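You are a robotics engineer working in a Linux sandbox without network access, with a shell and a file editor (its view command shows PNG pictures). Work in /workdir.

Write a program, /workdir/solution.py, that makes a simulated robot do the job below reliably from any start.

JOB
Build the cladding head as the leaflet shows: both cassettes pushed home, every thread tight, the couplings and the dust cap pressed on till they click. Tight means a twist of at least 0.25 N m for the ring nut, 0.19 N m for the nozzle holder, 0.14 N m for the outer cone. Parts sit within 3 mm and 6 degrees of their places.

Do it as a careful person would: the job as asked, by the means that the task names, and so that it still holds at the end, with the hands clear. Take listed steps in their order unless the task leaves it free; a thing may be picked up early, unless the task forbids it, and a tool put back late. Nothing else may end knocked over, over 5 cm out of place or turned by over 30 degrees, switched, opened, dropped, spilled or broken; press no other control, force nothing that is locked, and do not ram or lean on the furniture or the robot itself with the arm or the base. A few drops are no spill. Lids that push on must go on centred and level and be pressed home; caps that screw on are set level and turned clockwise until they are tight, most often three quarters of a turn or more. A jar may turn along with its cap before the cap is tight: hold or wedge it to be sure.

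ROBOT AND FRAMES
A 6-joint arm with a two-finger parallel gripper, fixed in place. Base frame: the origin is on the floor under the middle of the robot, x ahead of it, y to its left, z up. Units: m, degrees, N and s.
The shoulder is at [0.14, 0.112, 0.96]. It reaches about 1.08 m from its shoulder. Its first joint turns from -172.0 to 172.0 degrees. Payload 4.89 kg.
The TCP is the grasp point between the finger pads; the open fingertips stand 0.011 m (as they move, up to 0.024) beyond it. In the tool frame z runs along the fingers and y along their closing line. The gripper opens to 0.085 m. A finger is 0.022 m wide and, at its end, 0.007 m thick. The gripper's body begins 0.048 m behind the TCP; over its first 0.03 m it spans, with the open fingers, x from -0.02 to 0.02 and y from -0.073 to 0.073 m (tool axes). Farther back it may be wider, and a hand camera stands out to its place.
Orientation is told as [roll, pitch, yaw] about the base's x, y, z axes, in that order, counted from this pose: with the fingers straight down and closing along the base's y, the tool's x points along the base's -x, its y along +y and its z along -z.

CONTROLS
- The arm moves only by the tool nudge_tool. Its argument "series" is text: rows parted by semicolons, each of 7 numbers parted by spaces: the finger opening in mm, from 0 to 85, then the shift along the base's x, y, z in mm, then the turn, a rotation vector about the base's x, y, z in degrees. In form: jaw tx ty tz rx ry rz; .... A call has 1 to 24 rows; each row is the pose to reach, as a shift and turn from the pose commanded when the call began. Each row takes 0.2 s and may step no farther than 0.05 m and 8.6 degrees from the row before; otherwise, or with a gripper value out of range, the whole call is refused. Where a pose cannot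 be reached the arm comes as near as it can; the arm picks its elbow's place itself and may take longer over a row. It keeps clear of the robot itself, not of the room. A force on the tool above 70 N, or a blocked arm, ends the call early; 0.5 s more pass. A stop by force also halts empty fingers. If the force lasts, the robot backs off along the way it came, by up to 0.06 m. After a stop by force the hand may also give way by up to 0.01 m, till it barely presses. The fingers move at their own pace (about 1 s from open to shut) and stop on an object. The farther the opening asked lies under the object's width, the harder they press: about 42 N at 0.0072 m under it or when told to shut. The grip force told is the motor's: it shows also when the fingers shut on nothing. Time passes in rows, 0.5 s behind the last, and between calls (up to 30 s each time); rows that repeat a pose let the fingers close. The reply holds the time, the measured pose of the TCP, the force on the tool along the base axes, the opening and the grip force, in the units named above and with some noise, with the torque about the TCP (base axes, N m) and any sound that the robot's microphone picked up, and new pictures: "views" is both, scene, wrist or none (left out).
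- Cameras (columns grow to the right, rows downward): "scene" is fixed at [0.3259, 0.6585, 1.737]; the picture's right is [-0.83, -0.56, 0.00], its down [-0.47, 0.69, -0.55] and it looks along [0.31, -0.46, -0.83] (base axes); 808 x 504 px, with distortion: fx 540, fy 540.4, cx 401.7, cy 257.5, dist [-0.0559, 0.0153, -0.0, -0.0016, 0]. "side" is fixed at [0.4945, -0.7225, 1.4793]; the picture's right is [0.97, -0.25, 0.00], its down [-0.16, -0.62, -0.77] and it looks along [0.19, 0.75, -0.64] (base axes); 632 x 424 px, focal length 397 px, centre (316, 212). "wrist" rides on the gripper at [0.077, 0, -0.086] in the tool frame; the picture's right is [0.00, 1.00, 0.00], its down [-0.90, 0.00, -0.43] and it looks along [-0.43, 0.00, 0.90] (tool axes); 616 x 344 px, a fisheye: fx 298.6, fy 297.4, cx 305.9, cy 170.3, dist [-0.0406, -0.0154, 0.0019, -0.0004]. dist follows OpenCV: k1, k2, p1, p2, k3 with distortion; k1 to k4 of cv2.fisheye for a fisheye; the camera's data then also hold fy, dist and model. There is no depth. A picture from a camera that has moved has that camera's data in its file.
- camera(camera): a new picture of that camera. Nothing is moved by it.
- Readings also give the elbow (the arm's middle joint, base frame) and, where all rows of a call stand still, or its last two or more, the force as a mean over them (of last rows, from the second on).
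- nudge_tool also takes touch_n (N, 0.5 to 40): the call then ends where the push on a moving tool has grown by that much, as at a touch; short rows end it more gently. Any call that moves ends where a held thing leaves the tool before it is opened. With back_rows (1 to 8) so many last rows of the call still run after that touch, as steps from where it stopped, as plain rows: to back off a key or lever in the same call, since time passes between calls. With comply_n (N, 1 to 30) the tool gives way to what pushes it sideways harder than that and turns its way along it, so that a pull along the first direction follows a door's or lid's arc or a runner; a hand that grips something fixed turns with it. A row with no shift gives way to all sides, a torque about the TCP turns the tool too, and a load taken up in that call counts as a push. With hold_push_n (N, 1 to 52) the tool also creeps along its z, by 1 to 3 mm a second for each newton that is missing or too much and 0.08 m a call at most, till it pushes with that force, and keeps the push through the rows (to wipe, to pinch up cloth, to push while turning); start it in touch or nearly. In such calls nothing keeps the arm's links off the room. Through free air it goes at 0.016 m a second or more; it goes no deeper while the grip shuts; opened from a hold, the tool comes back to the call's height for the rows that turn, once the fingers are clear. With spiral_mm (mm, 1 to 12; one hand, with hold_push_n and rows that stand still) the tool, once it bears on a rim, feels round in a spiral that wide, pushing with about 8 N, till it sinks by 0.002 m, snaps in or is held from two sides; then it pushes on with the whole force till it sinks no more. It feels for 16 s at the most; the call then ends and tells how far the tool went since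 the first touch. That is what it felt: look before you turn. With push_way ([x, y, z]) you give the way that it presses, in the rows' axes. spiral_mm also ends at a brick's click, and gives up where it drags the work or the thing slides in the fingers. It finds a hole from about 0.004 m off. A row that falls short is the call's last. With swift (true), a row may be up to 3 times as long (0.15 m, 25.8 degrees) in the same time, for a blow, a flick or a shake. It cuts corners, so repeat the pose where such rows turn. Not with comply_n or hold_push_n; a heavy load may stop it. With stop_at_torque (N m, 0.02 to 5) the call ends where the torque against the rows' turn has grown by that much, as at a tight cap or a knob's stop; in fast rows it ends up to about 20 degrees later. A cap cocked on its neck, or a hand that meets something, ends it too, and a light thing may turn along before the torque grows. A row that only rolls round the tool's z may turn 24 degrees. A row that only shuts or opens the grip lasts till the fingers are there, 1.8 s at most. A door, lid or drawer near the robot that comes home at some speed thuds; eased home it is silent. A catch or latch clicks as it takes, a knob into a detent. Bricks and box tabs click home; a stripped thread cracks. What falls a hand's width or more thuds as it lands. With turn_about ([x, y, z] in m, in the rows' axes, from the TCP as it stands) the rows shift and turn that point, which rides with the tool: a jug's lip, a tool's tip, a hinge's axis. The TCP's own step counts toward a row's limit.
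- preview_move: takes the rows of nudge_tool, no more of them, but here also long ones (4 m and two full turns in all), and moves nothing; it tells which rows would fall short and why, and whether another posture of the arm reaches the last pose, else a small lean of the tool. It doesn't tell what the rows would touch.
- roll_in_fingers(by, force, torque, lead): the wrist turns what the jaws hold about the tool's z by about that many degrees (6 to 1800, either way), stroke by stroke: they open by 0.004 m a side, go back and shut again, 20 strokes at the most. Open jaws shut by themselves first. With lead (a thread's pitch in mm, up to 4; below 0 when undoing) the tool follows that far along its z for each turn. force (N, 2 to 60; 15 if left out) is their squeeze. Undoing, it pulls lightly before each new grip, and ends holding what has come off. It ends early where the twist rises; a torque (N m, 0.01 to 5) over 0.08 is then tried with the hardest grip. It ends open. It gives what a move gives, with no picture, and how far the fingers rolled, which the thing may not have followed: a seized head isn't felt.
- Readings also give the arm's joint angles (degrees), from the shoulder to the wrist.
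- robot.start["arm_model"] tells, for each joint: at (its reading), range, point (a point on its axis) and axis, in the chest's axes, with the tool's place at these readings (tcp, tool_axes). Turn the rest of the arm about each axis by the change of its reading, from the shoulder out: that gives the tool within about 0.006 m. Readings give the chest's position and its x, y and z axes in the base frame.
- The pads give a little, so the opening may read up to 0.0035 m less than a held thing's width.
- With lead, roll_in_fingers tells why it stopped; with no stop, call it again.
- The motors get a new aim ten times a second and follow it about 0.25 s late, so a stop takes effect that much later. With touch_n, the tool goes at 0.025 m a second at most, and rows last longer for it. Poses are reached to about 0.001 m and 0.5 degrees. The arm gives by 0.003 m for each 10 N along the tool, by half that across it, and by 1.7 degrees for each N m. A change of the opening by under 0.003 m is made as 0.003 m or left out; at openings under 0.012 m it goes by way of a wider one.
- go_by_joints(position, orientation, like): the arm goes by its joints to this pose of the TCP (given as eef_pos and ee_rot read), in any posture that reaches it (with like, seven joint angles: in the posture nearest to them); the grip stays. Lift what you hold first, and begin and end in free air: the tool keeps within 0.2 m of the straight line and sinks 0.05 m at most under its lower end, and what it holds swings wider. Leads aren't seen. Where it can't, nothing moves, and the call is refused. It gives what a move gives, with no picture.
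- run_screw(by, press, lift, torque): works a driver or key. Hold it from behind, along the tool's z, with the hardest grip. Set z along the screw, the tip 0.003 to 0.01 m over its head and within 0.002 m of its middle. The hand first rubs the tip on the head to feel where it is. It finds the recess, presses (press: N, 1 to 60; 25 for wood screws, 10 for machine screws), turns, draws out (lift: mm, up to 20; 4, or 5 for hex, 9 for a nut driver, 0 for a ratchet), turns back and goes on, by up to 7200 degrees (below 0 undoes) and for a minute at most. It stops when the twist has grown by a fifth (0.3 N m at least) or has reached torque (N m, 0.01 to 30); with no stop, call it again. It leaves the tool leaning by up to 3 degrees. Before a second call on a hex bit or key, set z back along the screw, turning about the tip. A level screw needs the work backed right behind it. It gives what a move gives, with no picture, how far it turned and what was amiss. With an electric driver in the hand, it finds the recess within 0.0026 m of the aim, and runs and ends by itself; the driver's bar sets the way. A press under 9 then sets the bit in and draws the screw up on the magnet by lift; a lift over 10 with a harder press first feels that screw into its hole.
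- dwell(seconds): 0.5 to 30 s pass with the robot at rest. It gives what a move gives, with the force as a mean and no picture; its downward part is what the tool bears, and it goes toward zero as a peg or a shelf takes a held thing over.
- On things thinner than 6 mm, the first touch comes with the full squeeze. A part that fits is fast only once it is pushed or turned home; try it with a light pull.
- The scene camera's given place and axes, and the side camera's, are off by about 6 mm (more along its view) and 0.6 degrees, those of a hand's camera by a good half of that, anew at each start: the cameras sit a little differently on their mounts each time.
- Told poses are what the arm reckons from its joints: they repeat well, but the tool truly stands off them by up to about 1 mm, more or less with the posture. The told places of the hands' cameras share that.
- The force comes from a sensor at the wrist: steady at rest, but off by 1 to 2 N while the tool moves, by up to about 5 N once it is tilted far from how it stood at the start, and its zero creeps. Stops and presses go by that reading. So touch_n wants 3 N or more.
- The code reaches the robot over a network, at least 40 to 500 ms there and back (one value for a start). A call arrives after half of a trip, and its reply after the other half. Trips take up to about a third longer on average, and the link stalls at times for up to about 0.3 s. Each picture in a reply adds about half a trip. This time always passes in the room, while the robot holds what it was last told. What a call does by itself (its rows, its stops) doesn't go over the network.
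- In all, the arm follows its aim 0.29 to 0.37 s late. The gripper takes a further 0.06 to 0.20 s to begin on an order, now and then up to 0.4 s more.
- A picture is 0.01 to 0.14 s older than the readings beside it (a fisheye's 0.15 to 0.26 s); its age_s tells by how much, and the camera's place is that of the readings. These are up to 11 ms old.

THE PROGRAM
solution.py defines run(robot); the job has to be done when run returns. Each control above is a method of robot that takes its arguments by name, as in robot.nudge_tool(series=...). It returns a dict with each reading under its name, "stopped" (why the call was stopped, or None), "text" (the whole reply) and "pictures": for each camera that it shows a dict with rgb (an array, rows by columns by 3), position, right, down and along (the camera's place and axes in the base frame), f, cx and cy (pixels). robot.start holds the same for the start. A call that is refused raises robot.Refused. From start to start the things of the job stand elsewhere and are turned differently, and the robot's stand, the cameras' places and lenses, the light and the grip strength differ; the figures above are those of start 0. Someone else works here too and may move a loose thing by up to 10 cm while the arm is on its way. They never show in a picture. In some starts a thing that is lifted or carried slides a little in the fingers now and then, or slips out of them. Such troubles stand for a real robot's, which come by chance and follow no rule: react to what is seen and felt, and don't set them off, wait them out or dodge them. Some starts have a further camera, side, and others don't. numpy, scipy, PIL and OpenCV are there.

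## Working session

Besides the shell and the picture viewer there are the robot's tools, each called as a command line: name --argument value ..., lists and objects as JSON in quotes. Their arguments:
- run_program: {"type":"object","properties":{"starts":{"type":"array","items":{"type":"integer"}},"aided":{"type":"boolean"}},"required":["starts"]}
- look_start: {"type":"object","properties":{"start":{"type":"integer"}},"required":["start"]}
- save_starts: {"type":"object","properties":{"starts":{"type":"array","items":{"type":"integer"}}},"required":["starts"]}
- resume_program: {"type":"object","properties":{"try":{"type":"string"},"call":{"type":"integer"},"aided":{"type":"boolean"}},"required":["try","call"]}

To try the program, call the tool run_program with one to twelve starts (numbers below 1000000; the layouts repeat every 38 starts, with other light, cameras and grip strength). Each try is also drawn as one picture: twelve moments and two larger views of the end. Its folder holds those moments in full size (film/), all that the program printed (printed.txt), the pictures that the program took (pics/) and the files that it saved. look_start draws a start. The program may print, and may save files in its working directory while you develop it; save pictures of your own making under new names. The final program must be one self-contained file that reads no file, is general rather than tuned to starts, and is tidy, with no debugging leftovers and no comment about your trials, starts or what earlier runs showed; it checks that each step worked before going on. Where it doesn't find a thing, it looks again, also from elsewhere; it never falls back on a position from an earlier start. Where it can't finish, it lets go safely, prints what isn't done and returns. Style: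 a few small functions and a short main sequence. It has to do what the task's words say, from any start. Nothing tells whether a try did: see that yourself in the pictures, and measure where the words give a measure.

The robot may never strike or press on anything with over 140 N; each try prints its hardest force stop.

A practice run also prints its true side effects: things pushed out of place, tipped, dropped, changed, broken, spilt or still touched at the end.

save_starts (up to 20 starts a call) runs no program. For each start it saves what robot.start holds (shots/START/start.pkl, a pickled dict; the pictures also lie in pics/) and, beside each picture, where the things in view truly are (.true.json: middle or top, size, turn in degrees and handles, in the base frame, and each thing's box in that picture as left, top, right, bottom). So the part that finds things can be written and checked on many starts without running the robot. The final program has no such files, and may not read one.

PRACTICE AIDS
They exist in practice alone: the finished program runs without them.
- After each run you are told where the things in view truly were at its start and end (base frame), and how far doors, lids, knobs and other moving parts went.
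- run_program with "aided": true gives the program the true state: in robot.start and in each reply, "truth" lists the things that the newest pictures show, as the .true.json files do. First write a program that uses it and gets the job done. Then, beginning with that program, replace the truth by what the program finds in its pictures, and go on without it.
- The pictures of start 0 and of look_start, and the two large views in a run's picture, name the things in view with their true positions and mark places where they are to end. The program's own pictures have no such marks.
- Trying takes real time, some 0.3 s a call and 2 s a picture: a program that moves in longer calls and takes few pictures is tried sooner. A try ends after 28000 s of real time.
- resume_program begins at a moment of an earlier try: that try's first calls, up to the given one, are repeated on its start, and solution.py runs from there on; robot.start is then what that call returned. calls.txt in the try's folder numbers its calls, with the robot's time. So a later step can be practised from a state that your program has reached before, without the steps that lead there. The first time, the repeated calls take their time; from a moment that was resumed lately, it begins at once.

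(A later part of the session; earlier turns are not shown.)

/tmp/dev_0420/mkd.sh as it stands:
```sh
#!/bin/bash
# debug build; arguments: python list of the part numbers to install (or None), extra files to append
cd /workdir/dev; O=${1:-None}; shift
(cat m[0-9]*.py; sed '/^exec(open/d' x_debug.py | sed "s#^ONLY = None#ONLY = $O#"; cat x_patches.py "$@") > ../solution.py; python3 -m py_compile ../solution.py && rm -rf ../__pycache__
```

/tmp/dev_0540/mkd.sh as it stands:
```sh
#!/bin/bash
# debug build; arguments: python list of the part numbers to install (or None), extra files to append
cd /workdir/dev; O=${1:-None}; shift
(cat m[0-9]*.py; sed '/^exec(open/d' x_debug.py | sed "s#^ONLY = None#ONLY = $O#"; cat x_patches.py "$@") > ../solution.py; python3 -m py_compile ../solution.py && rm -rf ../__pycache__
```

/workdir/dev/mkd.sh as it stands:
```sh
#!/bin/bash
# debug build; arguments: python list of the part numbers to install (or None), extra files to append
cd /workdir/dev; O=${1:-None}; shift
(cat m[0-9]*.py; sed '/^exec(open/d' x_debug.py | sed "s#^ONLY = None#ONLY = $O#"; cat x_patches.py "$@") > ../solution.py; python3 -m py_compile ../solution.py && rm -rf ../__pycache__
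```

```bash
cd /workdir; cat dev/m60_find.py dev/m65_table.py
```

```text
# ---------------------------------------------------------------- finding the body

def port_marks(view, colour):
    """Places, level with the body's top, of the spots of a port's colour on a dark ground."""
    rgb = cv2.GaussianBlur(view.rgb, (0, 0), 0.8) + 6
    channel = (RED, GREEN, BLUE).index(colour)
    rest = np.delete(rgb, channel, 2)
    vivid = (rgb[..., channel] > 1.55 * rest.min(2)) & (rgb[..., channel] > (1.6, 1.12, 1.35)[channel] * rest.max(2))
    _, _, stats, middles = cv2.connectedComponentsWithStats(vivid.astype(np.uint8))
    middles = middles[(stats[:, 4] > 8) & (stats[:, 4] < 4000)]
    return view.on_level(middles, TABLE + 66)


def find_body(view):
    """The body's pose, from its three coloured ports on its dark top; None if they don't show."""
    ports = np.array([T[:3, 3] for T in PORTS.values()])
    top = np.array([(x, y, 66) for x in (-28, -14, 14, 28) for y in range(-42, 43, 12)])
    found = []
    for marks in itertools.product(*(port_marks(view, colour) for colour in PORTS)):
        if norm(marks[0] - marks[1]) > 55 or norm(marks[0] - marks[2]) > 150:
            continue
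        marks = np.array(marks)
        a, b = ((p - p.mean(0)) @ (1, 1j, 0) for p in (ports, marks))
        T = pose(marks.mean(0)) @ turn(np.angle(b @ a.conj(), deg=True) * Z) @ pose(-ports.mean(0))
        misfit = norm(carry(T, ports) - marks, axis=1).max()
        shade = np.median(sample(view.rgb, view.project(carry(T, top))[None]).mean(-1))
        if misfit < 8 and shade < 0.65 * np.median(view.rgb) and norm(T[:2, 3]) < 1150:
            found.append((misfit, T))
    return min(found, key=lambda c: c[0], default=(0, None))[1]


def calibrate(body, views):
    """Fits the body's pose and the camera's place on the hand together, to views from several sides."""
    firmness = np.diag(1 / np.array([10, 10, .4, .03, .03, 3, 4, 4, 4, .5, .5, .5]) ** 2)
    step = np.zeros(12)
    for reach in (10, 8, 6, 4, 3, 2, 1.5, 1, 1, 0):
        place, mount, terms = nudged(body, step[:6]), nudged(NOMINAL_MOUNT, step[6:]), []
        for view in views:
            view.remount(mount)
            if reach:
                points, slopes, *rest = edge_terms(BODY_AND_PLATE if reach > 3 else BODY, place, view, reach)
                rows = np.c_[motion_rows(points, slopes, place), -motion_rows(points, slopes, view.pose)]
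                terms.append((rows, *rest))
        if reach:
            step += robust_step(*map(np.concatenate, zip(*terms)), reach, firmness, step)
    return place, mount


# ---------------------------------------------------------------- finding things on the table

# Log red/green, log blue/green, least and greatest log brightness, all against the table top.
LOOKS = {STEEL: (.11, -.09, -.6, .65), DARK: (.09, -.07, -1.9, -.6), WHITE: (.14, -.15, -.1, .7),
         YELLOW: (.35, -1, -1.1, .3), ORANGE: (.83, -.6, -1.1, .2), RED: (1.13, -.14, -1.2, .1),
         GREEN: (-.74, -.62, -1.2, .1), BLUE: (-.31, .46, -1.5, 0), BROWN: (.46, -.62, -1.3, -.45),
         BRASS: (.24, -.62, -1, .5), COPPER: (.47, -.34, -1, .5), CLOTH: (0, 0, -.6, .4)}
Sighting = namedtuple("Sighting", "score kind pose")
NOTHING = Sighting(0, None, None)
GRID_STEP = 2.5
JIGGLES = np.array(list(itertools.product((-3, 0, 3), (-3, 0, 3), (0,))))


def table_grid(T, depth, width):
    """Points on the table, so far to each side of a pose."""
    x, y = np.meshgrid(np.arange(-depth, depth, GRID_STEP), np.arange(-width, width, GRID_STEP))
    return carry(T, np.dstack([x, y, 0 * x])) * (1, 1, 0) + TABLE * Z


def table_colour(body, views):
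    """The colour of the table top round the body."""
    around = carry(body, [(x, y, 0) for x in range(-220, 0, 10) for y in range(-400, 400, 10)])
    return np.median(np.concatenate([sample(view.rgb, view.project(around)[None])[0, view.shows(view.project(around))]
                                     for view in views]), axis=0)


def tints(view, cloth):
    """For each colour, a picture that tells from 0 to 1 how well each pixel fits it."""
    def features(gain):
        red, green, blue = np.log(cv2.GaussianBlur(view.rgb, (0, 0), .6) / np.float32(cloth * gain) + .06).T
        return ((red - green) + 1j * (blue - green)).T, (red + green + blue).T / 3

    chroma, light = features(1)
    chroma, light = features(np.exp(np.median(np.r_[light[(abs(chroma) < .04) & (abs(light) < .5)], .06]) - .06))
    found = {}
    for colour, (red, blue, darkest, brightest) in LOOKS.items():
        hue = complex(red, blue)
        off = (chroma - hue) * np.exp(-1j * np.angle(hue))
        along = .09 if colour == DARK else max(.04, .36 * abs(hue))
        across = .09 if colour == DARK else .035 + .1 * abs(hue)
        shade = np.maximum(darkest - light, light - brightest).clip(0) / .2
        hue_fit = np.clip(2 - np.hypot(off.real / along, off.imag / across), 0, 1)
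        found[colour] = (hue_fit * (1 - shade).clip(0)).astype("f")
    return found


def paint(shape, T, view, corner, size, zoom=1):
    """The colours (-1 for none) that a shape shows in a window of the picture."""
    eye = carry(inv(T), view.eye)
    front = np.flatnonzero(shape.fronts(eye))
    front = front[np.argsort(-norm(shape.faces[front].mean(1) - eye, axis=1))]
    corners, shares = shape.faces[front, :, None], np.arange(0, 1, .125 if shape.radius > 75 else 1)[:, None]
    rims = (corners + shares * (np.roll(corners, -1, 1) - corners)).reshape(len(front), 4 * len(shares), 3)
    rims = ((view.project(carry(T, rims)) - corner + .5) * zoom - .5) * 8
    image = np.full(np.flip(size) * zoom, -1, np.int8)
    for rim, colour in zip(rims.astype(np.int32), shape.colours[front].tolist()):
        cv2.fillPoly(image, [rim], colour, shift=3)
    return image


def uncovered(view, things):
    """1 for the pixels that show none of these things, else 0."""
    rows, columns = np.indices(view.rgb.shape[:2])
    free = view.shows(np.dstack([columns, rows]), 1)
    for shape, T in [view.hand, *things]:
        free &= paint(shape, T, view, (0, 0), view.size) < 0
    return cv2.erode(free.astype("f"), np.ones((5, 5)))


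def look_up(image, view, points):
    pixels = view.project(points)
    return sample(image, pixels.reshape(-1, pixels.shape[-2], 2), cv2.INTER_LINEAR).reshape(pixels.shape[:-1])


def colour_share(kind, T, view, others):
    """How well the picture has a part's colour where the part would show between the other things."""
    points = carry(T, kind.shape.skin[::1 + len(kind.shape.skin) // 300])
    points = points[view.shows(view.project(points))]
    for shape, place in [(kind.shape, T), view.hand, *others]:
        points = points[~shape.hides(carry(inv(place), view.eye), carry(inv(place), points))]
    return look_up(view.tints[kind.colour], view, points[None]).sum() / (len(points) + 1) if len(points) else 0


def find_leaflet(body, views):
    """The pose of the leaflet that leans behind the body: table outside its rim, and none inside."""
    def rim(inset):
        flat = [(y, inset) for y in range(-200, 201, 20)]
        flat += [(side * (210 - inset), h) for side in (1, -1) for h in range(20, 160, 20)]
        return np.array([(h / 2 if h > 0 else h, y, max(0, .87 * h), 1) for y, h in flat])

    T = body @ shift(160)
    cloths = [uncovered(view, [(BODY_AND_PLATE, body)]) * (view.tints[CLOTH] - .5) for view in views]
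    for step, counts in ((12, (11, 8, 6)), (5, (3, 3, 3)), (2, (3, 3, 3))):
        trials = np.array([T @ shift(step * x, step * y) @ turn(step * a / 4 * Z)
                           for x, y, a in itertools.product(*(range(-n, n + 1) for n in counts))])
        inner, outer = (np.swapaxes(trials @ rim(s * (step + 1)).T, 1, 2)[..., :3] for s in (1, -1))
        contrast = sum((look_up(cloth, view, outer) - look_up(cloth, view, inner)).sum(1)
                       for view, cloth in zip(views, cloths))
        T = trials[np.argmax(contrast)]
    return T


def onto_ledges(kind, T, ledges):
    """A part's pose lifted or let down onto the table and the ledges: (pose, half sizes, height)."""
    points = carry(T, kind.shape.skin)
    ground = [height * (abs(carry(inv(place), points)[:, :2]) < sizes).all(1) for place, sizes, height in ledges]
    return shift(z=(TABLE + np.max(ground, axis=0, initial=0) - points[:, 2]).max()) @ T


class Lookout:
    """Finds parts in a set of views, with what stands in front of the table masked out."""

    def __init__(self, views, screens, greys):
        self.views = views
        self.clear = [uncovered(view, screens) for view in views]
        self.clear_of_grey = [mask * uncovered(view, greys) for view, mask in zip(views, self.clear)]

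    def masks(self, colour):
        return self.clear_of_grey if colour in (STEEL, DARK, WHITE) else self.clear

    def chart(self, colour, grid, pixels):
        """How well the colour fits at each point of a grid, in the views that show it best."""
        total, weights = 0, 1e-3
        for view, mask, spots in zip(self.views, self.masks(colour), pixels):
            nearness = 300 ** 2 / ((grid - view.eye.astype("f")) ** 2).sum(-1)
            weight = sample(mask, spots, cv2.INTER_NEAREST) * nearness ** 2
            total, weights = total + weight * sample(view.tints[colour], spots, cv2.INTER_LINEAR), weights + weight
        return (total / weights).astype("f")

    def visible(self, kind, place, number):
        """The share of a part at this place that one of the views would show."""
        ball = place + min(kind.shape.radius, 40) * .7 * np.r_[np.eye(3), -np.eye(3)][None]
        return look_up(self.masks(kind.colour)[number], self.views[number], ball).mean()

    def best_views(self, kind, place):
        merits = [self.visible(kind, place, n) / norm(place - view.eye) ** 2 for n, view in enumerate(self.views)]
        return [n for n in np.argsort(merits)[::-1][:3] if merits[n] > .15 * max(merits)]

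    def likeness(self, kind, T, numbers, slides=np.zeros((1, 3))):
        """Overlap, from 0 to 1, of a part's colours with those in the pictures, for each slide of its pose."""
        shared, union, centre = 0, .1, kind.middle(T)
        for n in numbers:
            view, mask = self.views[n], self.masks(kind.colour)[n]
            moves = view.project(centre + slides) - view.project(centre)
            margin = int(abs(moves).max()) + 2
            outline = view.project(carry(T, kind.shape.faces[::3, 0]))
            corner = np.floor(outline.min(0)).astype(int) - 8
            size = np.ceil(outline.max(0)).astype(int) + 9 - corner
            colours = paint(kind.shape, T, view, corner, size, 3)
            layers = {c: cv2.resize((colours == c).astype("f"), tuple(size), interpolation=cv2.INTER_AREA)
                      for c in set(kind.shape.colours) - {GLASS, CLOTH}}
            whole = sum(layers.values())
            around = cv2.dilate(whole, np.ones((11, 11))) - cv2.dilate(whole, np.ones((3, 3)))
            around *= max(1, 2 * whole.sum() / (around.sum() + 1))
            window = np.dstack(np.meshgrid(*(np.arange(c - margin, c + s + margin) for c, s in zip(corner, size))))
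            seen = sample(mask, window, cv2.INTER_NEAREST)

            def overlap(image, layer):
                sums = cv2.matchTemplate(image, layer, cv2.TM_CCORR) / (whole.sum() + 1)
                return sample(sums, (moves + margin)[None], cv2.INTER_LINEAR)[0]

            fits = {c: seen * sample(view.tints[c], window, cv2.INTER_NEAREST) for c in layers}
            shared = shared + sum(overlap(fits[c], layers[c]) for c in layers)
            union = union + overlap(seen, whole) + overlap(fits[kind.colour], around)
        return shared / union

    def sighting(self, kind, rest, spot):
        """The pose of a part that rests in this way near a spot and best fits the colours in the pictures."""
        numbers, trials = self.best_views(kind, spot + 14 * Z), [NOTHING]
        across = np.linspace(-13.5, 13.5, 19) * max(1, kind.shape.radius / 40)
        slides = np.array(list(itertools.product(across, across, (0, 5, 10, 14, 20))))
        for heading in range(0, kind.period or (360 if abs(rest[2, 2]) < .9 else 1), 15) if numbers else ():
            T = turn(heading * Z) @ rest
            T = pose(spot - (*kind.middle(T)[:2], TABLE)) @ T
            scores = self.likeness(kind, T, numbers, slides) - .03 * (slides[:, 2] > 0) - .001 * slides[:, 2]
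            trials.append(Sighting(scores.max(), kind, pose(slides[np.argmax(scores)]) @ T))
        return max(trials, key=score_of)

    def level(self, grid):
        return grid.astype("f"), [view.project(grid).astype("f") for view in self.views]

    def table_top(self, grid):
        """1 for the points of a grid that lie on the table, else 0."""
        cloth = self.chart(CLOTH, *self.level(grid)) > .5
        regions, sizes = cv2.connectedComponentsWithStats(cloth.astype(np.uint8))[1:3]
        rim = cv2.convexHull(cv2.findNonZero((regions == np.argmax(np.r_[0, sizes[1:, 4]])).astype(np.uint8)))
        return cv2.fillConvexPoly(np.zeros(cloth.shape, np.uint8), rim, 1)

    def sightings(self, kinds, grid, least):
        """What each kind of part looks like at the places on the table where its colour stands out."""
        levels = [self.level(grid + height * Z) for height in (9, 27)]
        on_table = self.table_top(grid) if grid[0, 0, 2] == TABLE else np.ones(grid.shape[:2], np.uint8)
        ground, near_table = cKDTree(grid[on_table > 0, :2]), cv2.dilate(on_table, np.ones((9, 9)))
        for kind in dict.fromkeys(kinds):
            size = kind.shape.radius / GRID_STEP
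            blobs = np.max([cv2.GaussianBlur(chart, (0, 0), .45 * size) - cv2.GaussianBlur(chart, (0, 0), 1.1 * size)
                            for chart in (self.chart(kind.colour, *level) for level in levels)], axis=0)
            peaks = (blobs == cv2.dilate(blobs, np.ones((5, 5)))) & (blobs * near_table > .008)
            for spot in grid[peaks][np.argsort(-blobs[peaks])[:4 if kind.period == 360 else 12]]:
                for sighting in (self.sighting(kind, rest, spot) for rest in kind.rests):
                    if sighting.score > least and ground.query(kind.middle(sighting.pose)[:2])[0] < 8:
                        yield self.rated(kind, self.refined(kind, sighting.pose))

    def refined(self, kind, T):
        """The pose fitted to the part's edges; flat on the table unless the pictures show otherwise."""
        views = [self.views[n] for n in self.best_views(kind, kind.middle(T))] or self.views
        lying, reaches = abs(T[2, 2]) < .9, (3, 2, 2, 1.5, 1, 1)
        frame = pose(kind.middle(T), turn(heading_of(T[:3, 2]) * Z)[:3, :3])
        free = fit(kind.shape, T, views, np.array([2, 2, 3, .01, 8 * lying, 8]), frame, reaches=reaches)
        if len(views) > 1 and (kind.lift(free) > 3 or angle_between(free[:3, 2], Z) - angle_between(T[:3, 2], Z) > 7):
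            return free
        return fit(kind.shape, kind.grounded(T), views, np.array([2, 2, 0, 0, 0, 8]), frame, reaches=reaches)

    def rated(self, kind, T):
        """A sighting scored by its colours and its edges together."""
        numbers = self.best_views(kind, kind.middle(T)) or [0]
        edges = np.mean([edge_match(kind.shape, T, self.views[n]) for n in numbers])
        return Sighting(.6 * self.likeness(kind, T, numbers)[0] + .4 * edges - .025 * (T[2, 2] < -.9), kind, T)

    def find(self, kinds, grid, least):
        """A pose, or None, for each of these kinds of part; no two of them at one place."""
        places = []
        for sighting in sorted((s for s in self.sightings(kinds, grid, least) if s.score > least), key=score_of)[::-1]:
            rivals = next((place for place in places if overlapping(place[0], sighting)), None)
            places.append([sighting]) if rivals is None else rivals.append(sighting)
        places += [[]] * len(kinds)
        table = [[next((s for s in place if s.kind is kind), NOTHING) for place in places] for kind in kinds]
        chosen = linear_sum_assignment([[s.score for s in row] for row in table], maximize=True)[1]
        return [row[n].pose for row, n in zip(table, chosen)]


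def overlapping(a, b):
    """Whether two sightings can't both be right."""
    (middle_a, skin_a), (middle_b, skin_b) = (
        (s.kind.middle(s.pose)[:2], carry(s.pose, s.kind.shape.skin)[:, :2]) for s in (a, b))
    gaps = np.r_[norm(middle_a - middle_b) - 9, norm(skin_a - middle_b, axis=1), norm(skin_b - middle_a, axis=1)]
    return gaps.min() < 3 and (a.kind.colour == b.kind.colour or max(a.kind.shape.radius, b.kind.shape.radius) > 21)
```

```bash
cd /workdir; cat dev/m70_cell.py
```

```text
# ---------------------------------------------------------------- the cell

PLACE_TOLERANCE = 3.


class Part:
    """A part, where it is, and how it goes onto the body.

    It is brought to its seat, a pose on the body, against its way, a direction in the body's axes.
    At its entry distance along that way it is clear of everything. Fastening takes it on by its
    depth, till it clicks or takes its torque.
    """

    def __init__(self, kind, seat=None, entry=0., way=Z, slack=2., depth=0., torque=0., clicks=False):
        self.kind, self.seat, self.entry, self.way, self.slack = kind, seat, entry, way, slack
        self.depth, self.torque, self.clicks = depth, torque, clicks
        self.stand_off = max(entry + 12, 48 if kind is JET else 32)
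        self.pose = self.last_seen = self.outlook = None
        self.on_body, self.fitted, self.moves, self.losses = False, False, 0, 0

    def thing(self):
        return self.kind.shape, self.pose

    def lose(self, near=None):
        self.last_seen = self.kind.middle(self.pose) if near is None else near
        self.pose, self.on_body, self.losses = None, False, self.losses + 1


class Cell:
    """The arm, the part that it holds, and what it knows of the things round it."""

    def __init__(self, robot, parts):
        self.arm, self.parts, self.rack = Arm(robot), parts, Part(RACK)
        self.mount, self.body, self.leaflet, self.cloth, self.spots = NOMINAL_MOUNT, None, None, None, None
        self.part = self.grasp = self.held = None

    def loose(self):
        return [part for part in self.parts if not part.on_body and part is not self.part]

    def way(self, part):
        return self.body[:3, :3] @ part.way

    def home(self, part):
        return self.body @ pose(-part.depth * part.way) @ part.seat

    def room(self, *without, fitted=()):
        """The room without some parts, and with others as if they were on the body already."""
        things = [(BODY_AND_PLATE, self.body), (LEAFLET, self.leaflet)]
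        things += [(part.kind.shape, self.home(part)) if part in fitted else part.thing()
                   for part in (self.rack, *self.parts) if part not in (self.part, *without)]
        return Room(np.vstack([carry(T, shape.skin) for shape, T in things if T is not None]), self.arm.barred)

    def go(self, T, jaw=None, **options):
        """Takes the hand, and what it holds, to a pose by a free way."""
        boxes = hand_boxes(max(jaw or 0, self.arm.gap))
        if self.part:
            skin = carry(self.held, self.part.kind.shape.skin)
            skin[:, 1] = abs(skin[:, 1])
            boxes = np.r_[boxes, [[skin.min(0), skin.max(0)]]]
        margin, stations = (carrying_route if self.part else route)(self.room(), self.arm.aim, T, boxes)
        if margin < -15:
            self.arm.bar(T)
            raise Trouble("no free way for the arm")
        if not self.arm.sweep(stations, jaw=jaw, **options):
            if self.part and not self.arm.holds():
                raise Trouble(f"the {self.part.kind.name} slipped out")
            self.arm.bar(T)
            raise Trouble("the arm was stopped on its way")

    def view(self):
        view = View(self.arm.reply["pictures"]["wrist"], self.arm.pose, self.arm.gap, self.mount)
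        view.tints = None if self.cloth is None else tints(view, self.cloth)
        return view

    def look_from(self, T, jaw=None):
        self.go(T, jaw, rest=3, views="wrist")
        return self.view()

    def gaze(self, place, heading, distance, lean=0):
        """A view of a place from about this heading, distance and lean of the hand."""
        room, boxes, choices = self.room(), hand_boxes(85), []
        headings = [heading + a for a in (0, 30, -30, 60, -60, 100, -100, 140, -140)] + [heading_of(place - SHOULDER)]
        for farther, leaning, towards in itertools.product((0, 60, 130), (0, 15, 30), headings):
            T = tool_at(place, towards, leaning) @ pose(-carry(NOMINAL_MOUNT, (distance + farther) * Z))
            choices.append((farther / 2 + 1.5 * abs(leaning - lean) + abs(wrapped(towards - heading)) / 2, T))
        free = [T for _, T in sorted(choices, key=lambda choice: choice[0])
                if joints_for(T, 3) is not None and heights(T, boxes).min() > 70 and room.clearance(T, boxes) > 25]
        if not free:
            raise Trouble("no place to look from")
        open_views = (T for T in free if room.in_sight((T @ self.mount)[:3, 3], place + 15 * Z))
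        return self.look_from(next(open_views, free[0]), 85)

    def lookout(self, views, known=(), subject=None, body=BODY):
        """Masks the fixed things and the known parts; with a subject, only those that hide some of it."""
        screens = [(body, self.body), (LEAFLET, self.leaflet)]
        screens += [part.thing() for part in self.parts if part.on_body or part in known]
        if subject is not None:
            screens = [(shape, T) for shape, T in screens
                       if any(shape.hides(carry(inv(T), view.eye), carry(inv(T), subject)).any() for view in views)]
        greys = [(BODY_AND_PLATE, self.body)] + [self.rack.thing()] * (self.rack.pose is not None)
        return Lookout(views, screens, greys)

    # finding things

    def find_body(self):
        """Looks round from high up till the body shows."""
        for far, azimuth in itertools.product((520, 400), (0, -45, 45, -90, 90)):
            T = tool_at(SHOULDER + far * turn(azimuth * Z)[:3, 0] + 230 * Z, azimuth, 12)
            self.arm.sweep([joints_for(self.arm.aim, -8), joints_for(T)], jaw=85, rest=3, views="wrist")
            self.body = find_body(self.view())
            if self.body is not None:
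                self.leaflet = self.body @ shift(50)
                return
        raise Trouble("the body was not found")

    def tour(self, twist):
        """Views of the whole table, and of the body from all sides."""
        stops = [(-110, -400), (-110, -135), (-110, 135), (-110, 400), (130, 400), (130, -400)]
        views = [self.gaze(carry(self.body, (x, y, 0)), heading_of(self.body[:3, 0]) + twist, 375) for x, y in stops]
        height = 270 if any(part.fitted for part in self.parts if part.kind is HOLDER) else 215
        poses = [self.body @ turn((heading + twist / 3) * Z) @ tool_at((-20, 0, height), 0)
                 for heading in range(-130, 131, 65)]
        return views + [self.look_from(T) for T in poses if joints_for(T) is not None]

    def survey(self):
        """Finds the body, the camera's place on the hand, the leaflet, the rack and the parts."""
        self.find_body()
        views = self.tour(0)
        seen = [T for T in map(find_body, views[-5:]) if T is not None] or [self.body]
        rough = pose(np.mean(seen, 0)[:3, 3], between(seen[0], seen[-1], .5)[:3, :3])
        self.body, self.mount = calibrate(rough, views)
        if np.median([edge_match(BODY, self.body, view) for view in views[-5:]]) < .5:
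            raise Trouble("the body doesn't look as it should")
        self.cloth = table_colour(self.body, views)
        for view in views:
            view.tints = tints(view, self.cloth)
        self.leaflet = find_leaflet(self.body, views)
        grid = table_grid(self.body, 340, 660)
        inland = cv2.erode(self.lookout(views).table_top(grid), np.ones((49, 49)))
        self.spots = grid[::10, ::10][inland[::10, ::10] > 0, :2]
        self.take_stock(views, grid, .4)

    def take_stock(self, views, grid, least):
        """Brings the places of the rack and of the loose parts up to date with these views of a grid."""
        before, self.rack.pose = self.rack.pose, None
        rack, = self.lookout(views).find([RACK], grid, .4 if before is None else .65)
        self.rack.pose = before if rack is None else rack
        self.note_gone(views)
        for body, level in ((BODY, grid), (POST_AND_PORTS, table_grid(self.body, 50, 95) + 66 * Z)):
            missing = [part for part in self.loose() if part.pose is None]
            if missing:
                lookout = self.lookout(views, [part for part in self.loose() if part not in missing], body=body)
                for part, T in zip(missing, lookout.find([part.kind for part in missing], level, least)):
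                    if T is not None:
                        part.pose, part.last_seen = self.supported(part.kind, T), None
                        part.on_body = self.threaded(part)

    def threaded(self, part):
        """Whether a part stands in line with its seat, on the last straight of its way there."""
        off = inv(self.home(part)) @ part.pose
        along = off[:3, 3] @ (inv(part.seat)[:3, :3] @ part.way)
        return off[2, 2] > .9 and norm(off[:3, 3]) ** 2 - along ** 2 < 6 ** 2 and -5 < along < part.entry

    def note_gone(self, views):
        """Forgets the loose parts that these views show not to be where they were."""
        lookout = self.lookout(views)
        for part in (part for part in self.loose() if part.pose is not None and part.losses < 3):
            middle = part.kind.middle(part.pose)
            numbers = [n for n, view in enumerate(views)
                       if norm(view.eye - middle) < 400 and lookout.visible(part.kind, middle, n) > .9]
            if numbers and lookout.likeness(part.kind, part.pose, numbers, JIGGLES).max() < .2:
                room = self.room(part)
                if any(room.in_sight(views[n].eye, middle) for n in numbers):
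                    part.lose()

    def supported(self, kind, T):
        """Corrects a pose for what bears the part: a hole of the rack, or a ledge that it lies or leans on."""
        middle, ledges = kind.middle(T), [(self.body, (52, 104), 10), (self.body, (38, 82), 66)]
        if self.rack.pose is not None:
            ledges.append((self.rack.pose, (45, 91), 20))
            hole = min(carry(self.rack.pose, RACK_HOLES), key=lambda p: norm(p - middle))
            if kind is JET and T[2, 2] > .9 and norm((hole - middle)[:2]) < 20:
                return pose(hole - 15.5 * Z)
        ledges = [ledge for ledge in ledges if TABLE + ledge[2] < middle[2] + 15]
        flat = onto_ledges(kind, kind.settled(T), ledges)
        if kind.lift(flat) < 1 or kind.middle(flat)[2] < middle[2] - 3:
            return T
        axes = [turn(heading * Z)[:3, 0] for heading in heading_of(T[:3, 2]) + np.arange(0, 360, 15)]
        tips = [(onto_ledges(kind, pose(middle) @ turn(angle * axis) @ pose(-middle) @ flat, ledges), angle)
                for angle in range(0, 31, 2) for axis in axes]
        return min(tips, key=lambda tip: kind.middle(tip[0])[2] + .06 * tip[1])[0]

    def search(self, wanted):
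        """Looks for missing parts where they were last; for the wanted one also all over the table.

        If that one keeps going missing, every third search leaves out its last place, which may mislead.
        """
        for part in self.loose():
            if part.pose is None and part.last_seen is not None:
                place, part.last_seen = part.last_seen * (1, 1, 0) + TABLE * Z, None
                if part is not wanted or part.losses % 3:
                    self.take_stock(self.views_round(place, 300), table_grid(pose(place), 240, 240), .45)
        for twist, least in ((40, .45), (-40, .35), (0, .3)):
            if wanted.pose is None:
                self.take_stock(self.tour(twist), table_grid(self.body, 400, 700), least)
            if wanted.pose is None:
                self.look_at_seat(wanted)
        if wanted.pose is None:
            raise DeadEnd(f"the {wanted.kind.name} was not found")

    def views_round(self, place, distance):
        return [self.gaze(place, heading_of(place - SHOULDER) + twist, distance) for twist in (-70, 0, 70)]

    def readings(self, kind, T, views):
        """The poses at T and at its lookalikes that these views bear out, fitted to them, the best one first."""
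        def tally(place):
            return np.sum([edge_tally(kind.shape, place, view) for view in views], axis=0)

        lookout, found = self.lookout(views, subject=carry(T, kind.shape.skin[::9])), []
        slack = np.array([3, 3, 0, 0, 0, 5 * bool(kind.period or abs(T[2, 2]) < .9)])
        for guess in [T, *kind.lookalikes(T)]:
            seen = fit(kind.shape, guess, views, slack, reaches=WIDE_REACHES)
            (borne_out, visible), likeness = tally(seen), lookout.likeness(kind, seen, range(len(views)))[0]
            if borne_out / visible > max(.35, .9 - likeness) and likeness > .3:
                score = (2 * borne_out - visible) / tally(T)[1] + likeness + .05 * (guess is T)
                found.append(Sighting(score, kind, seen))
        return sorted(found, key=score_of, reverse=True)

    def confirm(self, part, T, view):
        """The pose of a part, from a close view and from more if in doubt; None if it is not about as at T."""
        found = self.readings(part.kind, T, [view])
        rivals = [other for other in found if other.score > found[0].score - .15]
        if not found or any(angle_between(other.pose[:3, 2], T[:3, 2]) > 45 for other in rivals):
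            found = self.readings(part.kind, T, self.views_round(part.kind.middle(T), 190)) or found
        return found[0].pose if found else None

    def on_its_way(self, part, views):
        """How far from its home, along its way there, these views show a part best, and how well they do."""
        kind, way, home, best = part.kind, self.way(part), self.home(part), (np.inf, 0)
        others = [(BODY, self.body), *(other.thing() for other in self.parts if other.fitted)]
        for far in np.arange(0, part.depth + part.entry, 5):
            guess = pose(far * way) @ home
            frame = pose(kind.middle(guess), Rotation.align_vectors([way], [Z])[0].as_matrix())
            seen = fit(kind.shape, guess, views, np.array([.3, .3, 3, .5, .5, .5]), frame, others, WIDE_REACHES[2:])
            edges = np.divide(*np.sum([edge_tally(kind.shape, seen, view, others) for view in views], axis=0))
            score = edges + np.mean([colour_share(kind, seen, view, others) for view in views]) / 2
            if score > best[1] + .08:
                best = (seen - home)[:3, 3] @ way, score
        return best

    def views_of_seat(self, part):
        place = part.kind.middle(self.home(part)) + part.entry / 2 * self.way(part)
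        inward = heading_of(self.body[:3, 3] - place + 5 * self.body[:3, 0])
        return [self.gaze(place, inward + twist, 180 + part.entry / 4, lean=15) for twist in (-60, 0, 60)]

    def look_at_seat(self, part, view=None):
        """Notes where a part stands on its way home, from more sides if in doubt; True if it is there."""
        far, score = (np.inf, 0) if view is None else self.on_its_way(part, [view])
        if score < .8 or far > PLACE_TOLERANCE:
            far, score = self.on_its_way(part, self.views_of_seat(part))
        if score < .7:
            part.lose(part.kind.middle(self.home(part)))
            return False
        part.pose, part.on_body = pose(far * self.way(part)) @ self.home(part), True
        return far < PLACE_TOLERANCE

    def free_spots(self, part):
        """Two places where a part can be set down out of the way and within easy reach."""
        points, radius = np.c_[self.spots, 0 * self.spots[:, 0] + TABLE + 15], part.kind.shape.radius
        x, y, _ = carry(inv(self.body), points).T
        free = self.room(part).tree.query(points)[0]
        free = np.minimum(free, np.hypot(x, y) - 110)
        if not all(other.fitted for other in self.parts if other.kind in (LENS, WINDOW)):
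            free = np.minimum(free, np.hypot(y, (x + 130).clip(max=0)) - 40)
        merit = free.clip(max=90 + radius) - abs(norm(self.spots - SHOULDER[:2], axis=1) - 620) / 8 - abs(y) / 30
        merit[free < radius + 20] = -np.inf
        first = self.spots[np.argmax(merit)]
        return [first, self.spots[np.argmax(merit - 100 * (norm(self.spots - first, axis=1) < 120))]]
```

```bash
cd /workdir; cat dev/m80_job.py
```

```text
# ---------------------------------------------------------------- picking up and setting down

def close_in(cell, part, grasp):
    """Looks at a part once more from close by; gives the grasp corrected by what was seen."""
    kind = part.kind
    hover, middle = shift(z=HOVER) @ grasp.start @ grasp.hold.tool, kind.middle(grasp.start)
    if cell.room(part).in_sight((hover @ cell.mount)[:3, 3], middle):
        view = cell.look_from(hover, grasp.opening)
    else:
        view = cell.gaze(middle, heading_of(middle - SHOULDER), 190)
    seen = cell.confirm(part, grasp.start, view)
    if seen is None:
        part.lose()
        raise Changed(f"the {kind.name} is not where it was")
    part.pose = seen
    cell.note_gone([view])
    if any(other.last_seen is not None for other in cell.loose()):
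        raise Changed("a neighbour has been moved")
    if norm(kind.middle(seen) - middle) > 3 or norm(turn_of(seen @ inv(grasp.start))) > 6:
        raise Changed(f"the {kind.name} lies differently")
    return grasp._replace(start=seen)


def grip(cell, part, grasp):
    """Comes down on a part and closes the fingers on it."""
    arm, hold = cell.arm, grasp.hold
    T = grasp.start @ hold.tool
    hover = shift(z=HOVER) @ T
    if norm(arm.aim[:3, 3] - hover[:3, 3]) > 5 or norm(turn_of(arm.aim @ inv(hover))) > 7:
        cell.go(hover, grasp.opening)
    arm.line(shift(z=20) @ T, step=15, rest=2, jaw=grasp.opening)
    arm.tare()
    arm.line(T, step=4, rest=2, touch_n=6)
    if arm.pose[2, 3] - T[2, 3] < 2.5:
        arm.set_jaw(hold.width - 5 if part.kind is CAP else 0, rest=2)
    if not arm.holds() or abs(arm.gap - hold.width) > 2:
        arm.set_jaw(grasp.opening, rest=2)
        arm.line(hover, step=12)
        part.lose()
        raise Trouble(f"the {part.kind.name} was missed")
    cell.part, cell.grasp, cell.held, arm.clicked = part, grasp, inv(arm.pose) @ grasp.start, False
    cell.held[1, 3] -= carry(cell.held, hold.middle)[1]


def lift(cell):
    """Raises the part that has just been gripped."""
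    arm, T = cell.arm, cell.grasp.start @ cell.grasp.hold.tool
    if not (arm.line(shift(z=8) @ T, step=4) and arm.line(shift(z=HOVER) @ T, step=15) and arm.holds()):
        raise Trouble(f"the {cell.part.kind.name} did not come along")


def look_in_hand(cell, T):
    """Takes the held part to a pose and corrects its place in the hand if it has slid."""
    view = cell.look_from(T @ inv(cell.held))
    if not cell.arm.holds():
        raise Trouble(f"the {cell.part.kind.name} slipped out")
    assumed, frame = view.tool @ cell.held, view.tool @ pose(carry(cell.held, cell.grasp.hold.middle))
    seen = fit(cell.part.kind.shape, assumed, [view], np.array([2, .3, 2, .5, 3, .5]), frame, reaches=WIDE_REACHES)
    change = seen @ inv(assumed) @ frame
    slide, swing = (change - frame)[:3, 3], turn_of(inv(frame) @ change)
    # One picture tells little along its line of sight: there, the most nearly upright slide is taken.
    sight, weights = unit(frame[:3, 3] - view.eye), np.array([2, 2, .1])
    slide -= sight * (sight @ (weights * slide)) / (sight @ (weights * sight) + .2)
    swung = norm(swing) > (4 if cell.part.kind in COUPLINGS else 6.5)
    slid = pose(slide * (norm(slide) > 1.5)) @ frame @ turn(swing * swung)
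    cell.held = inv(view.tool) @ slid @ inv(frame) @ assumed


def let_go(cell, back):
    """Opens the fingers, draws the hand back by a vector and gives a view from there."""
    cell.part.pose, cell.part = cell.arm.pose @ cell.held, None
    cell.arm.set_jaw(cell.grasp.hold.width + 7, rest=2)
    cell.arm.line(pose(back) @ cell.arm.aim, step=12, rest=3, views="wrist")
    return cell.view()


def leave_on_table(cell):
    """Lets go of the held part and notes how it comes to rest."""
    part, view = cell.part, let_go(cell, HOVER * Z)
    part.on_body, part.moves = False, part.moves + 1
    seen = cell.confirm(part, part.kind.settled(part.pose), view)
    if seen is None:
        part.lose()
    else:
        part.pose = seen


def set_down(cell, goal):
    look_in_hand(cell, shift(z=HOVER) @ goal)
    cell.arm.line(shift(z=18) @ goal @ inv(cell.held), step=15, rest=2)
    cell.arm.line(shift(z=-4) @ goal @ inv(cell.held), step=1.5, touch_n=3.5)
    leave_on_table(cell)


def set_aside(cell, part, grasp):
    grip(cell, part, grasp)
    lift(cell)
    set_down(cell, grasp.goal)


def draw_in(cell, part, grasp):
    grip(cell, part, grasp)
    cell.arm.line(pose((grasp.goal - grasp.start)[:3, 3]) @ cell.arm.aim, step=5, rest=2)
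    leave_on_table(cell)


def scoot(cell, part, grasp):
    """Slides a part over the table under the shut fingertips."""
    arm, T, slide = cell.arm, grasp.start @ grasp.hold.tool, (grasp.goal - grasp.start)[:3, 3]
    cell.go(shift(z=25) @ T, jaw=0, rest=2)
    if not arm.line(shift(z=-7) @ T, step=2, touch_n=4):
        arm.line(pose(slide) @ arm.aim, step=2.5, hold_push_n=7, push_way=[0, 0, -1])
    arm.line(shift(z=HOVER) @ arm.aim, step=12)
    part.moves += 1
    part.lose(part.kind.middle(grasp.goal))


# ---------------------------------------------------------------- planning

GOOD = -1.2
Move = namedtuple("Move", "score part grasp act")


def move_aside(cell, part, room, start):
    """The move that takes a part to a handier place on the table."""
    if part.kind is CARRIER and norm(start[:2, 3] - SHOULDER[:2]) > 1045:
        choices = [(plan_drag(room, start), draw_in)]
    else:
        choices = [(plan_staging(room, part.kind, start, cell.free_spots(part)), set_aside)]
    if score_of(choices[0][0]) < 2 * GOOD:
        choices.append((plan_scoot(room, part.kind, start), scoot))
    return max((Move(score_of(grasp), part, grasp, act) for grasp, act in choices), key=score_of)


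def move_to_seat(cell, part, room, start, stops=3):
    """The first of the moves that bring a part to its seat, scored by the hardest of them."""
    offsets = np.outer((0, 5, part.stand_off / 2, part.stand_off), cell.way(part))
    grasp = plan_fitting(room, part.kind, start, cell.body @ part.seat, offsets)
    direct = Move(score_of(grasp), part, grasp, put_on)
    aside = move_aside(cell, part, room, start) if direct.score < GOOD and stops and part.moves < 6 else None
    if score_of(aside) > direct.score + .5:
        after = move_to_seat(cell, part, room, part.kind.settled(aside.grasp.goal), stops - 1)
        return max(direct, aside._replace(score=min(aside.score, after.score) - .5), key=score_of)
    return direct


def with_room_made(cell, part, plan):
    """The plan's move for a part, or the moving of a neighbour if that makes it much easier."""
    moves = [plan(cell, part, cell.room(part), part.pose)]
    ends = [part.kind.middle(part.pose), carry(cell.body, part.seat[:3, 3] + part.entry * part.way)]
    distances = {other: norm(other.kind.middle(other.pose) - ends, axis=1).min() - other.kind.shape.radius
                 for other in cell.loose() if other is not part and other.pose is not None and other.moves < 3}
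    for other in sorted(distances, key=distances.get)[:5]:
        if max(map(score_of, moves)) < GOOD and distances[other] < 130:
            aside = move_aside(cell, other, cell.room(other), other.pose)
            if aside.grasp:
                after = plan(cell, part, cell.room(part, other), part.pose)
                last_resort = -20 - distances[other] / 50 if distances[other] < 70 else -np.inf
                moves.append(aside._replace(score=max(min(aside.score, after.score) - .6, last_resort)))
    move = max(moves, key=score_of)
    if move.score == -np.inf:
        raise DeadEnd(f"no way to get hold of the {part.kind.name}")
    return move


def in_the_way(cell, part, other):
    """Whether another part stands where this one has to slide in."""
    path = [carry(cell.body @ pose(far * part.way) @ part.seat, part.kind.shape.skin) for far in (30, part.stand_off)]
    return cKDTree(np.vstack(path)).query(carry(other.pose, other.kind.shape.skin))[0].min() < 5


def about_to_be_shut_in(cell, part, other):
    """Whether another part, which will be hard to get at in its turn, gets harder with this one on the body."""
    def room_before(later):
        return cell.room(other, fitted=cell.parts[:cell.parts.index(later)])

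    if other.moves > 1 or norm(carry(inv(cell.body), other.kind.middle(other.pose))[:2]) > 190:
        return False
    if other.outlook is None or other.outlook[0] is not other.pose:
        other.outlook = other.pose, move_to_seat(cell, other, room_before(other), other.pose).score
    if other.outlook[1] > GOOD:
        return False
    now, later = (move_aside(cell, other, room, other.pose).score
                  for room in (cell.room(other), room_before(cell.parts[cell.parts.index(part) + 1])))
    return now > max(later, other.outlook[1]) + .4


def next_move(cell, part):
    """What to move next so as to get this part to its seat."""
    for other in cell.loose():
        if other is not part and other.pose is not None:
            if in_the_way(cell, part, other) or about_to_be_shut_in(cell, part, other):
                return with_room_made(cell, other, move_aside)
    return with_room_made(cell, part, move_to_seat)


def sort_jets(cell):
    """Gives the standing jets to the sockets that come first, which are the harder ones to reach."""
    jets = [part for part in cell.loose() if part.kind is JET and part.pose is not None]
    for jet, T in zip(jets, sorted((jet.pose for jet in jets), key=lambda T: T[2, 2] < .9)):
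        jet.pose = T


# ---------------------------------------------------------------- putting parts on

LEAD = 1.5


def left_to_go(cell):
    return (cell.arm.pose @ cell.held - cell.grasp.goal)[:3, 3] @ cell.way(cell.part)


def line_up(cell, twist=0):
    """Brings the held part to just before its opening."""
    part, way, goal = cell.part, cell.way(cell.part), cell.grasp.goal @ turn(twist * Z)
    look_in_hand(cell, pose(part.stand_off * way) @ goal)
    cell.arm.line(pose(part.entry * way) @ goal @ inv(cell.held), step=8, rest=2)
    cell.arm.tare()


def off_seat(cell):
    return (cell.arm.pose @ cell.held - cell.body @ cell.part.seat)[:3, 3]


def before_seat(cell, within=15):
    """Whether the held part is somewhere on the last straight of its way home."""
    way = cell.way(cell.part)
    return norm(np.cross(off_seat(cell), way)) < within and off_seat(cell) @ way > -15


def draw_off(cell):
    way = cell.way(cell.part)
    cell.arm.line(pose(max(0, cell.part.stand_off - off_seat(cell) @ way) * way) @ cell.arm.aim, step=6)


def work_in(cell):
    """Slides the held part on, feeling for the opening where it catches; True if it gets to its seat."""
    arm, part, way = cell.arm, cell.part, cell.way(cell.part)
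    for _ in range(5):
        before = left_to_go(cell)
        touched = not arm.line(pose(-(before + 2.5) * way) @ arm.aim, step=2 + part.entry / 60, touch_n=4)
        if arm.holds() and left_to_go(cell) > max(part.slack, before - 2):
            arm.feel_for_hole(-way)
        if not arm.holds():
            raise Trouble(f"the {part.kind.name} slipped out")
        if left_to_go(cell) < part.slack:
            if not arm.clicked and (not before_seat(cell, within=3.6) or part.clicks and not touched):
                raise Trouble(f"the {part.kind.name} has swung in the fingers")
            return True
    return False


def insert(cell):
    for twist in (2, -2, 0):
        if work_in(cell):
            return cell.arm.relax()
        draw_off(cell)
        line_up(cell, twist * (cell.part.kind is CARRIER))
    raise Trouble(f"the {cell.part.kind.name} doesn't go on")


def screw_down(cell):
    """Turns the held part till it twice running takes well over its torque."""
    arm, part, grasp = cell.arm, cell.part, cell.grasp
    sunk, stops = max(0., -left_to_go(cell) - 1), 0
    while stops < 2 and sunk < part.depth + 5 * LEAD:
        torque = part.torque * (1.45 if sunk < part.depth + 2 * LEAD else 1.2)
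        reply = arm.roll(by=720, force=15, torque=torque, lead=LEAD)
        sunk += LEAD * reply["fingers rolled"] / 360
        stops = stops * (reply["fingers rolled"] < 60) + 1 if reply["stopped"] else 0
        place = shift(z=-min(sunk, part.depth)) @ grasp.goal
        arm.line(place @ inv(cell.held), jaw=grasp.hold.width + 14, rest=3)
    return stops == 2


def press_till_click(cell, part):
    """Presses a part down with shut fingers, in ever wider little circles if it is cocked."""
    arm, room, choices = cell.arm, cell.room(part), []
    for lean in (0, 10, 20):
        tool = tool_at((0, 0, part.kind.shape.skin[:, 2].max()), 0, lean) @ shift(z=-fingertip(0))
        score, place = best_pose(room, spun(part.kind, cell.home(part)), tool, 0, FROM_ABOVE)
        choices += [] if score is None else [(score - lean / 30, place @ tool)]
    if not choices:
        raise Trouble(f"no room to press the {part.kind.name}")
    T = max(choices, key=lambda choice: choice[0])[1]
    cell.go(shift(z=35) @ T, jaw=0, rest=2)
    arm.line(shift(z=16) @ T, rest=2)
    arm.tare()
    touched = not arm.line(shift(z=-4) @ T, step=2, touch_n=4)
    for radius, force in ((2, 20), (3, 22), (3, 25), (4, 28), (4, 33), (4, 38)):
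        if touched and arm.pose[2, 3] - T[2, 3] > -1.5:
            arm.push(-Z, force)
            if not arm.clicked:
                arm.follow([pose(radius * turn(angle * Z)[:3, 0]) @ arm.aim for angle in range(0, 361, 30)] + [arm.aim])
    height = arm.pose[2, 3] - T[2, 3]
    arm.line(shift(z=40) @ T, step=15)
    return arm.clicked or (touched and abs(height) < 1.2)


def fasten(cell):
    """Makes the held part fast at its seat, lets go of it and checks it."""
    arm, part, way = cell.arm, cell.part, cell.way(cell.part)
    loose = part.torque and not screw_down(cell)
    if part.kind in (LENS, WINDOW, CAP):
        arm.push(-way, 15)
        arm.relax()
    view, part.on_body = let_go(cell, max(part.stand_off, 40) * way), True
    if part.clicks:
        if not (arm.clicked or press_till_click(cell, part)):
            cell.look_at_seat(part)
            raise Trouble(f"the {part.kind.name} did not click")
    elif not cell.look_at_seat(part, view) or loose:
        raise Trouble(f"the {part.kind.name} is not home")
    part.pose, part.fitted = cell.home(part), True


def put_on(cell, part, grasp):
    grip(cell, part, grasp)
    lift(cell)
    line_up(cell)
    insert(cell)
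    fasten(cell)


def put_right(cell, part):
    """Takes hold of a part that is on the body but not home, and works it further on."""
    move = move_to_seat(cell, part, cell.room(part), part.pose, stops=0)
    if move.grasp is None:
        raise Trouble(f"no way to get hold of the {part.kind.name}")
    grip(cell, part, move.grasp._replace(goal=pose(move.grasp.goal[:3, 3], move.grasp.start[:3, :3])))
    insert(cell)
    fasten(cell)


def put_back(cell):
    """Sets the held part down at a free spot, or else where it was taken."""
    part, room, opening = cell.part, cell.room(), cell.grasp.hold.width + 7
    for tilt in part.kind.tilts:
        goals = places_to_rest(part.kind, tilt, cell.free_spots(part))
        _, goal = best_pose(room, goals, inv(cell.held), opening, FROM_ABOVE)
        if goal is not None:
            return set_down(cell, goal)
    set_down(cell, cell.grasp.start)


def recover(cell):
    """Leaves the hand empty: puts back what it holds, or notes where that has gone."""
    arm, part = cell.arm, cell.part
    if part and arm.holds():
        if before_seat(cell):
            draw_off(cell)
        put_back(cell)
    elif part:
        over_seat, cell.part = before_seat(cell), None
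        part.lose(part.kind.middle(arm.pose @ cell.held))
        arm.set_jaw(cell.grasp.hold.width + 7)
        if over_seat:
            cell.look_at_seat(part)


# ---------------------------------------------------------------- the job

def leaflet_steps():
    """The parts in the order in which they go on."""
    def on_post(kind, height, top=168, **more):
        return Part(kind, shift(z=height), top + 4 - height, **more)

    return [*(Part(kind, shift(-38, 0, SLOTS[kind.colour]), 64, -X) for kind in (LENS, WINDOW)),
            *(Part(kind, PORTS[kind.colour] @ shift(z=-9.5), 14, slack=1.5, depth=4.5, clicks=True)
              for kind in COUPLINGS),
            on_post(INSULATOR, 66),
            on_post(JACKET, 76),
            on_post(SPACER, 98),
            on_post(CARRIER, 107.4),
            on_post(DIFFUSER, 131.7),
            on_post(NUT, 150.5, depth=8.8, torque=.25),
            on_post(HOLDER, 162, slack=1.5, depth=4.5, torque=.19),
            on_post(INNER, 177.4, top=186),
            on_post(OUTER, 182.5, top=216, depth=4.5, torque=.14),
            *(Part(JET, shift(z=107.4) @ socket @ shift(z=-15), 19, socket[:3, 2]) for socket in SOCKETS),
            on_post(CAP, 207.2, top=216, slack=4, clicks=True)]


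def advance(cell, part):
    """Makes one move towards having a part on the body: puts it on, or first moves it or another aside."""
    cell.search(part)
    if part.on_body:
        return put_right(cell, part)
    sort_jets(cell)
    move = next_move(cell, part)
    move.act(cell, move.part, close_in(cell, move.part, move.grasp))


def install(cell, part):
    """Gets one part onto the body, trying again after what goes wrong."""
    failures = 0
    for _ in range(30):
        try:
            recover(cell)
            advance(cell, part)
        except Trouble as trouble:
            failures += not isinstance(trouble, Changed)
            if failures > 7 or isinstance(trouble, DeadEnd):
                raise
        if part.fitted:
            return
    raise Trouble(f"the {part.kind.name} could not be taken")


def build(cell):
    cell.survey()
    for part in cell.parts:
        install(cell, part)


def withdraw(cell):
    recover(cell)
    if cell.body is not None:
        cell.go(cell.body @ tool_at((-200, 0, 330), 0), jaw=85, rest=2)


def run(robot):
    cell = Cell(robot, leaflet_steps())
    try:
        build(cell)
        print("The cladding head is built.")
    except (Trouble, robot.Refused) as trouble:
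        print(f"Stopped: {trouble}. Not done: {', '.join(part.kind.name for part in cell.parts if not part.fitted)}.")
    with suppress(Trouble, robot.Refused):
        withdraw(cell)
```

```bash
cd /workdir; dev/mkd.sh None; awk 'length>120' dev/m[0-9]*.py | wc -l; tail -5 solution.py
```

```text
0
    finally: pickle.dump(EVENTS,open('events.pkl','wb')); print('calls',p.n,'clock %.0f real %.0f cpu %.0f'%(p.clock,time.time()-t,time.process_time()))
@patch(None,'line_up')
def _(orig,c,*a): G['spy']=True; orig(c,*a)
@patch(None,'fasten')
def _(orig,c): G['spy']=False; orig(c)
```

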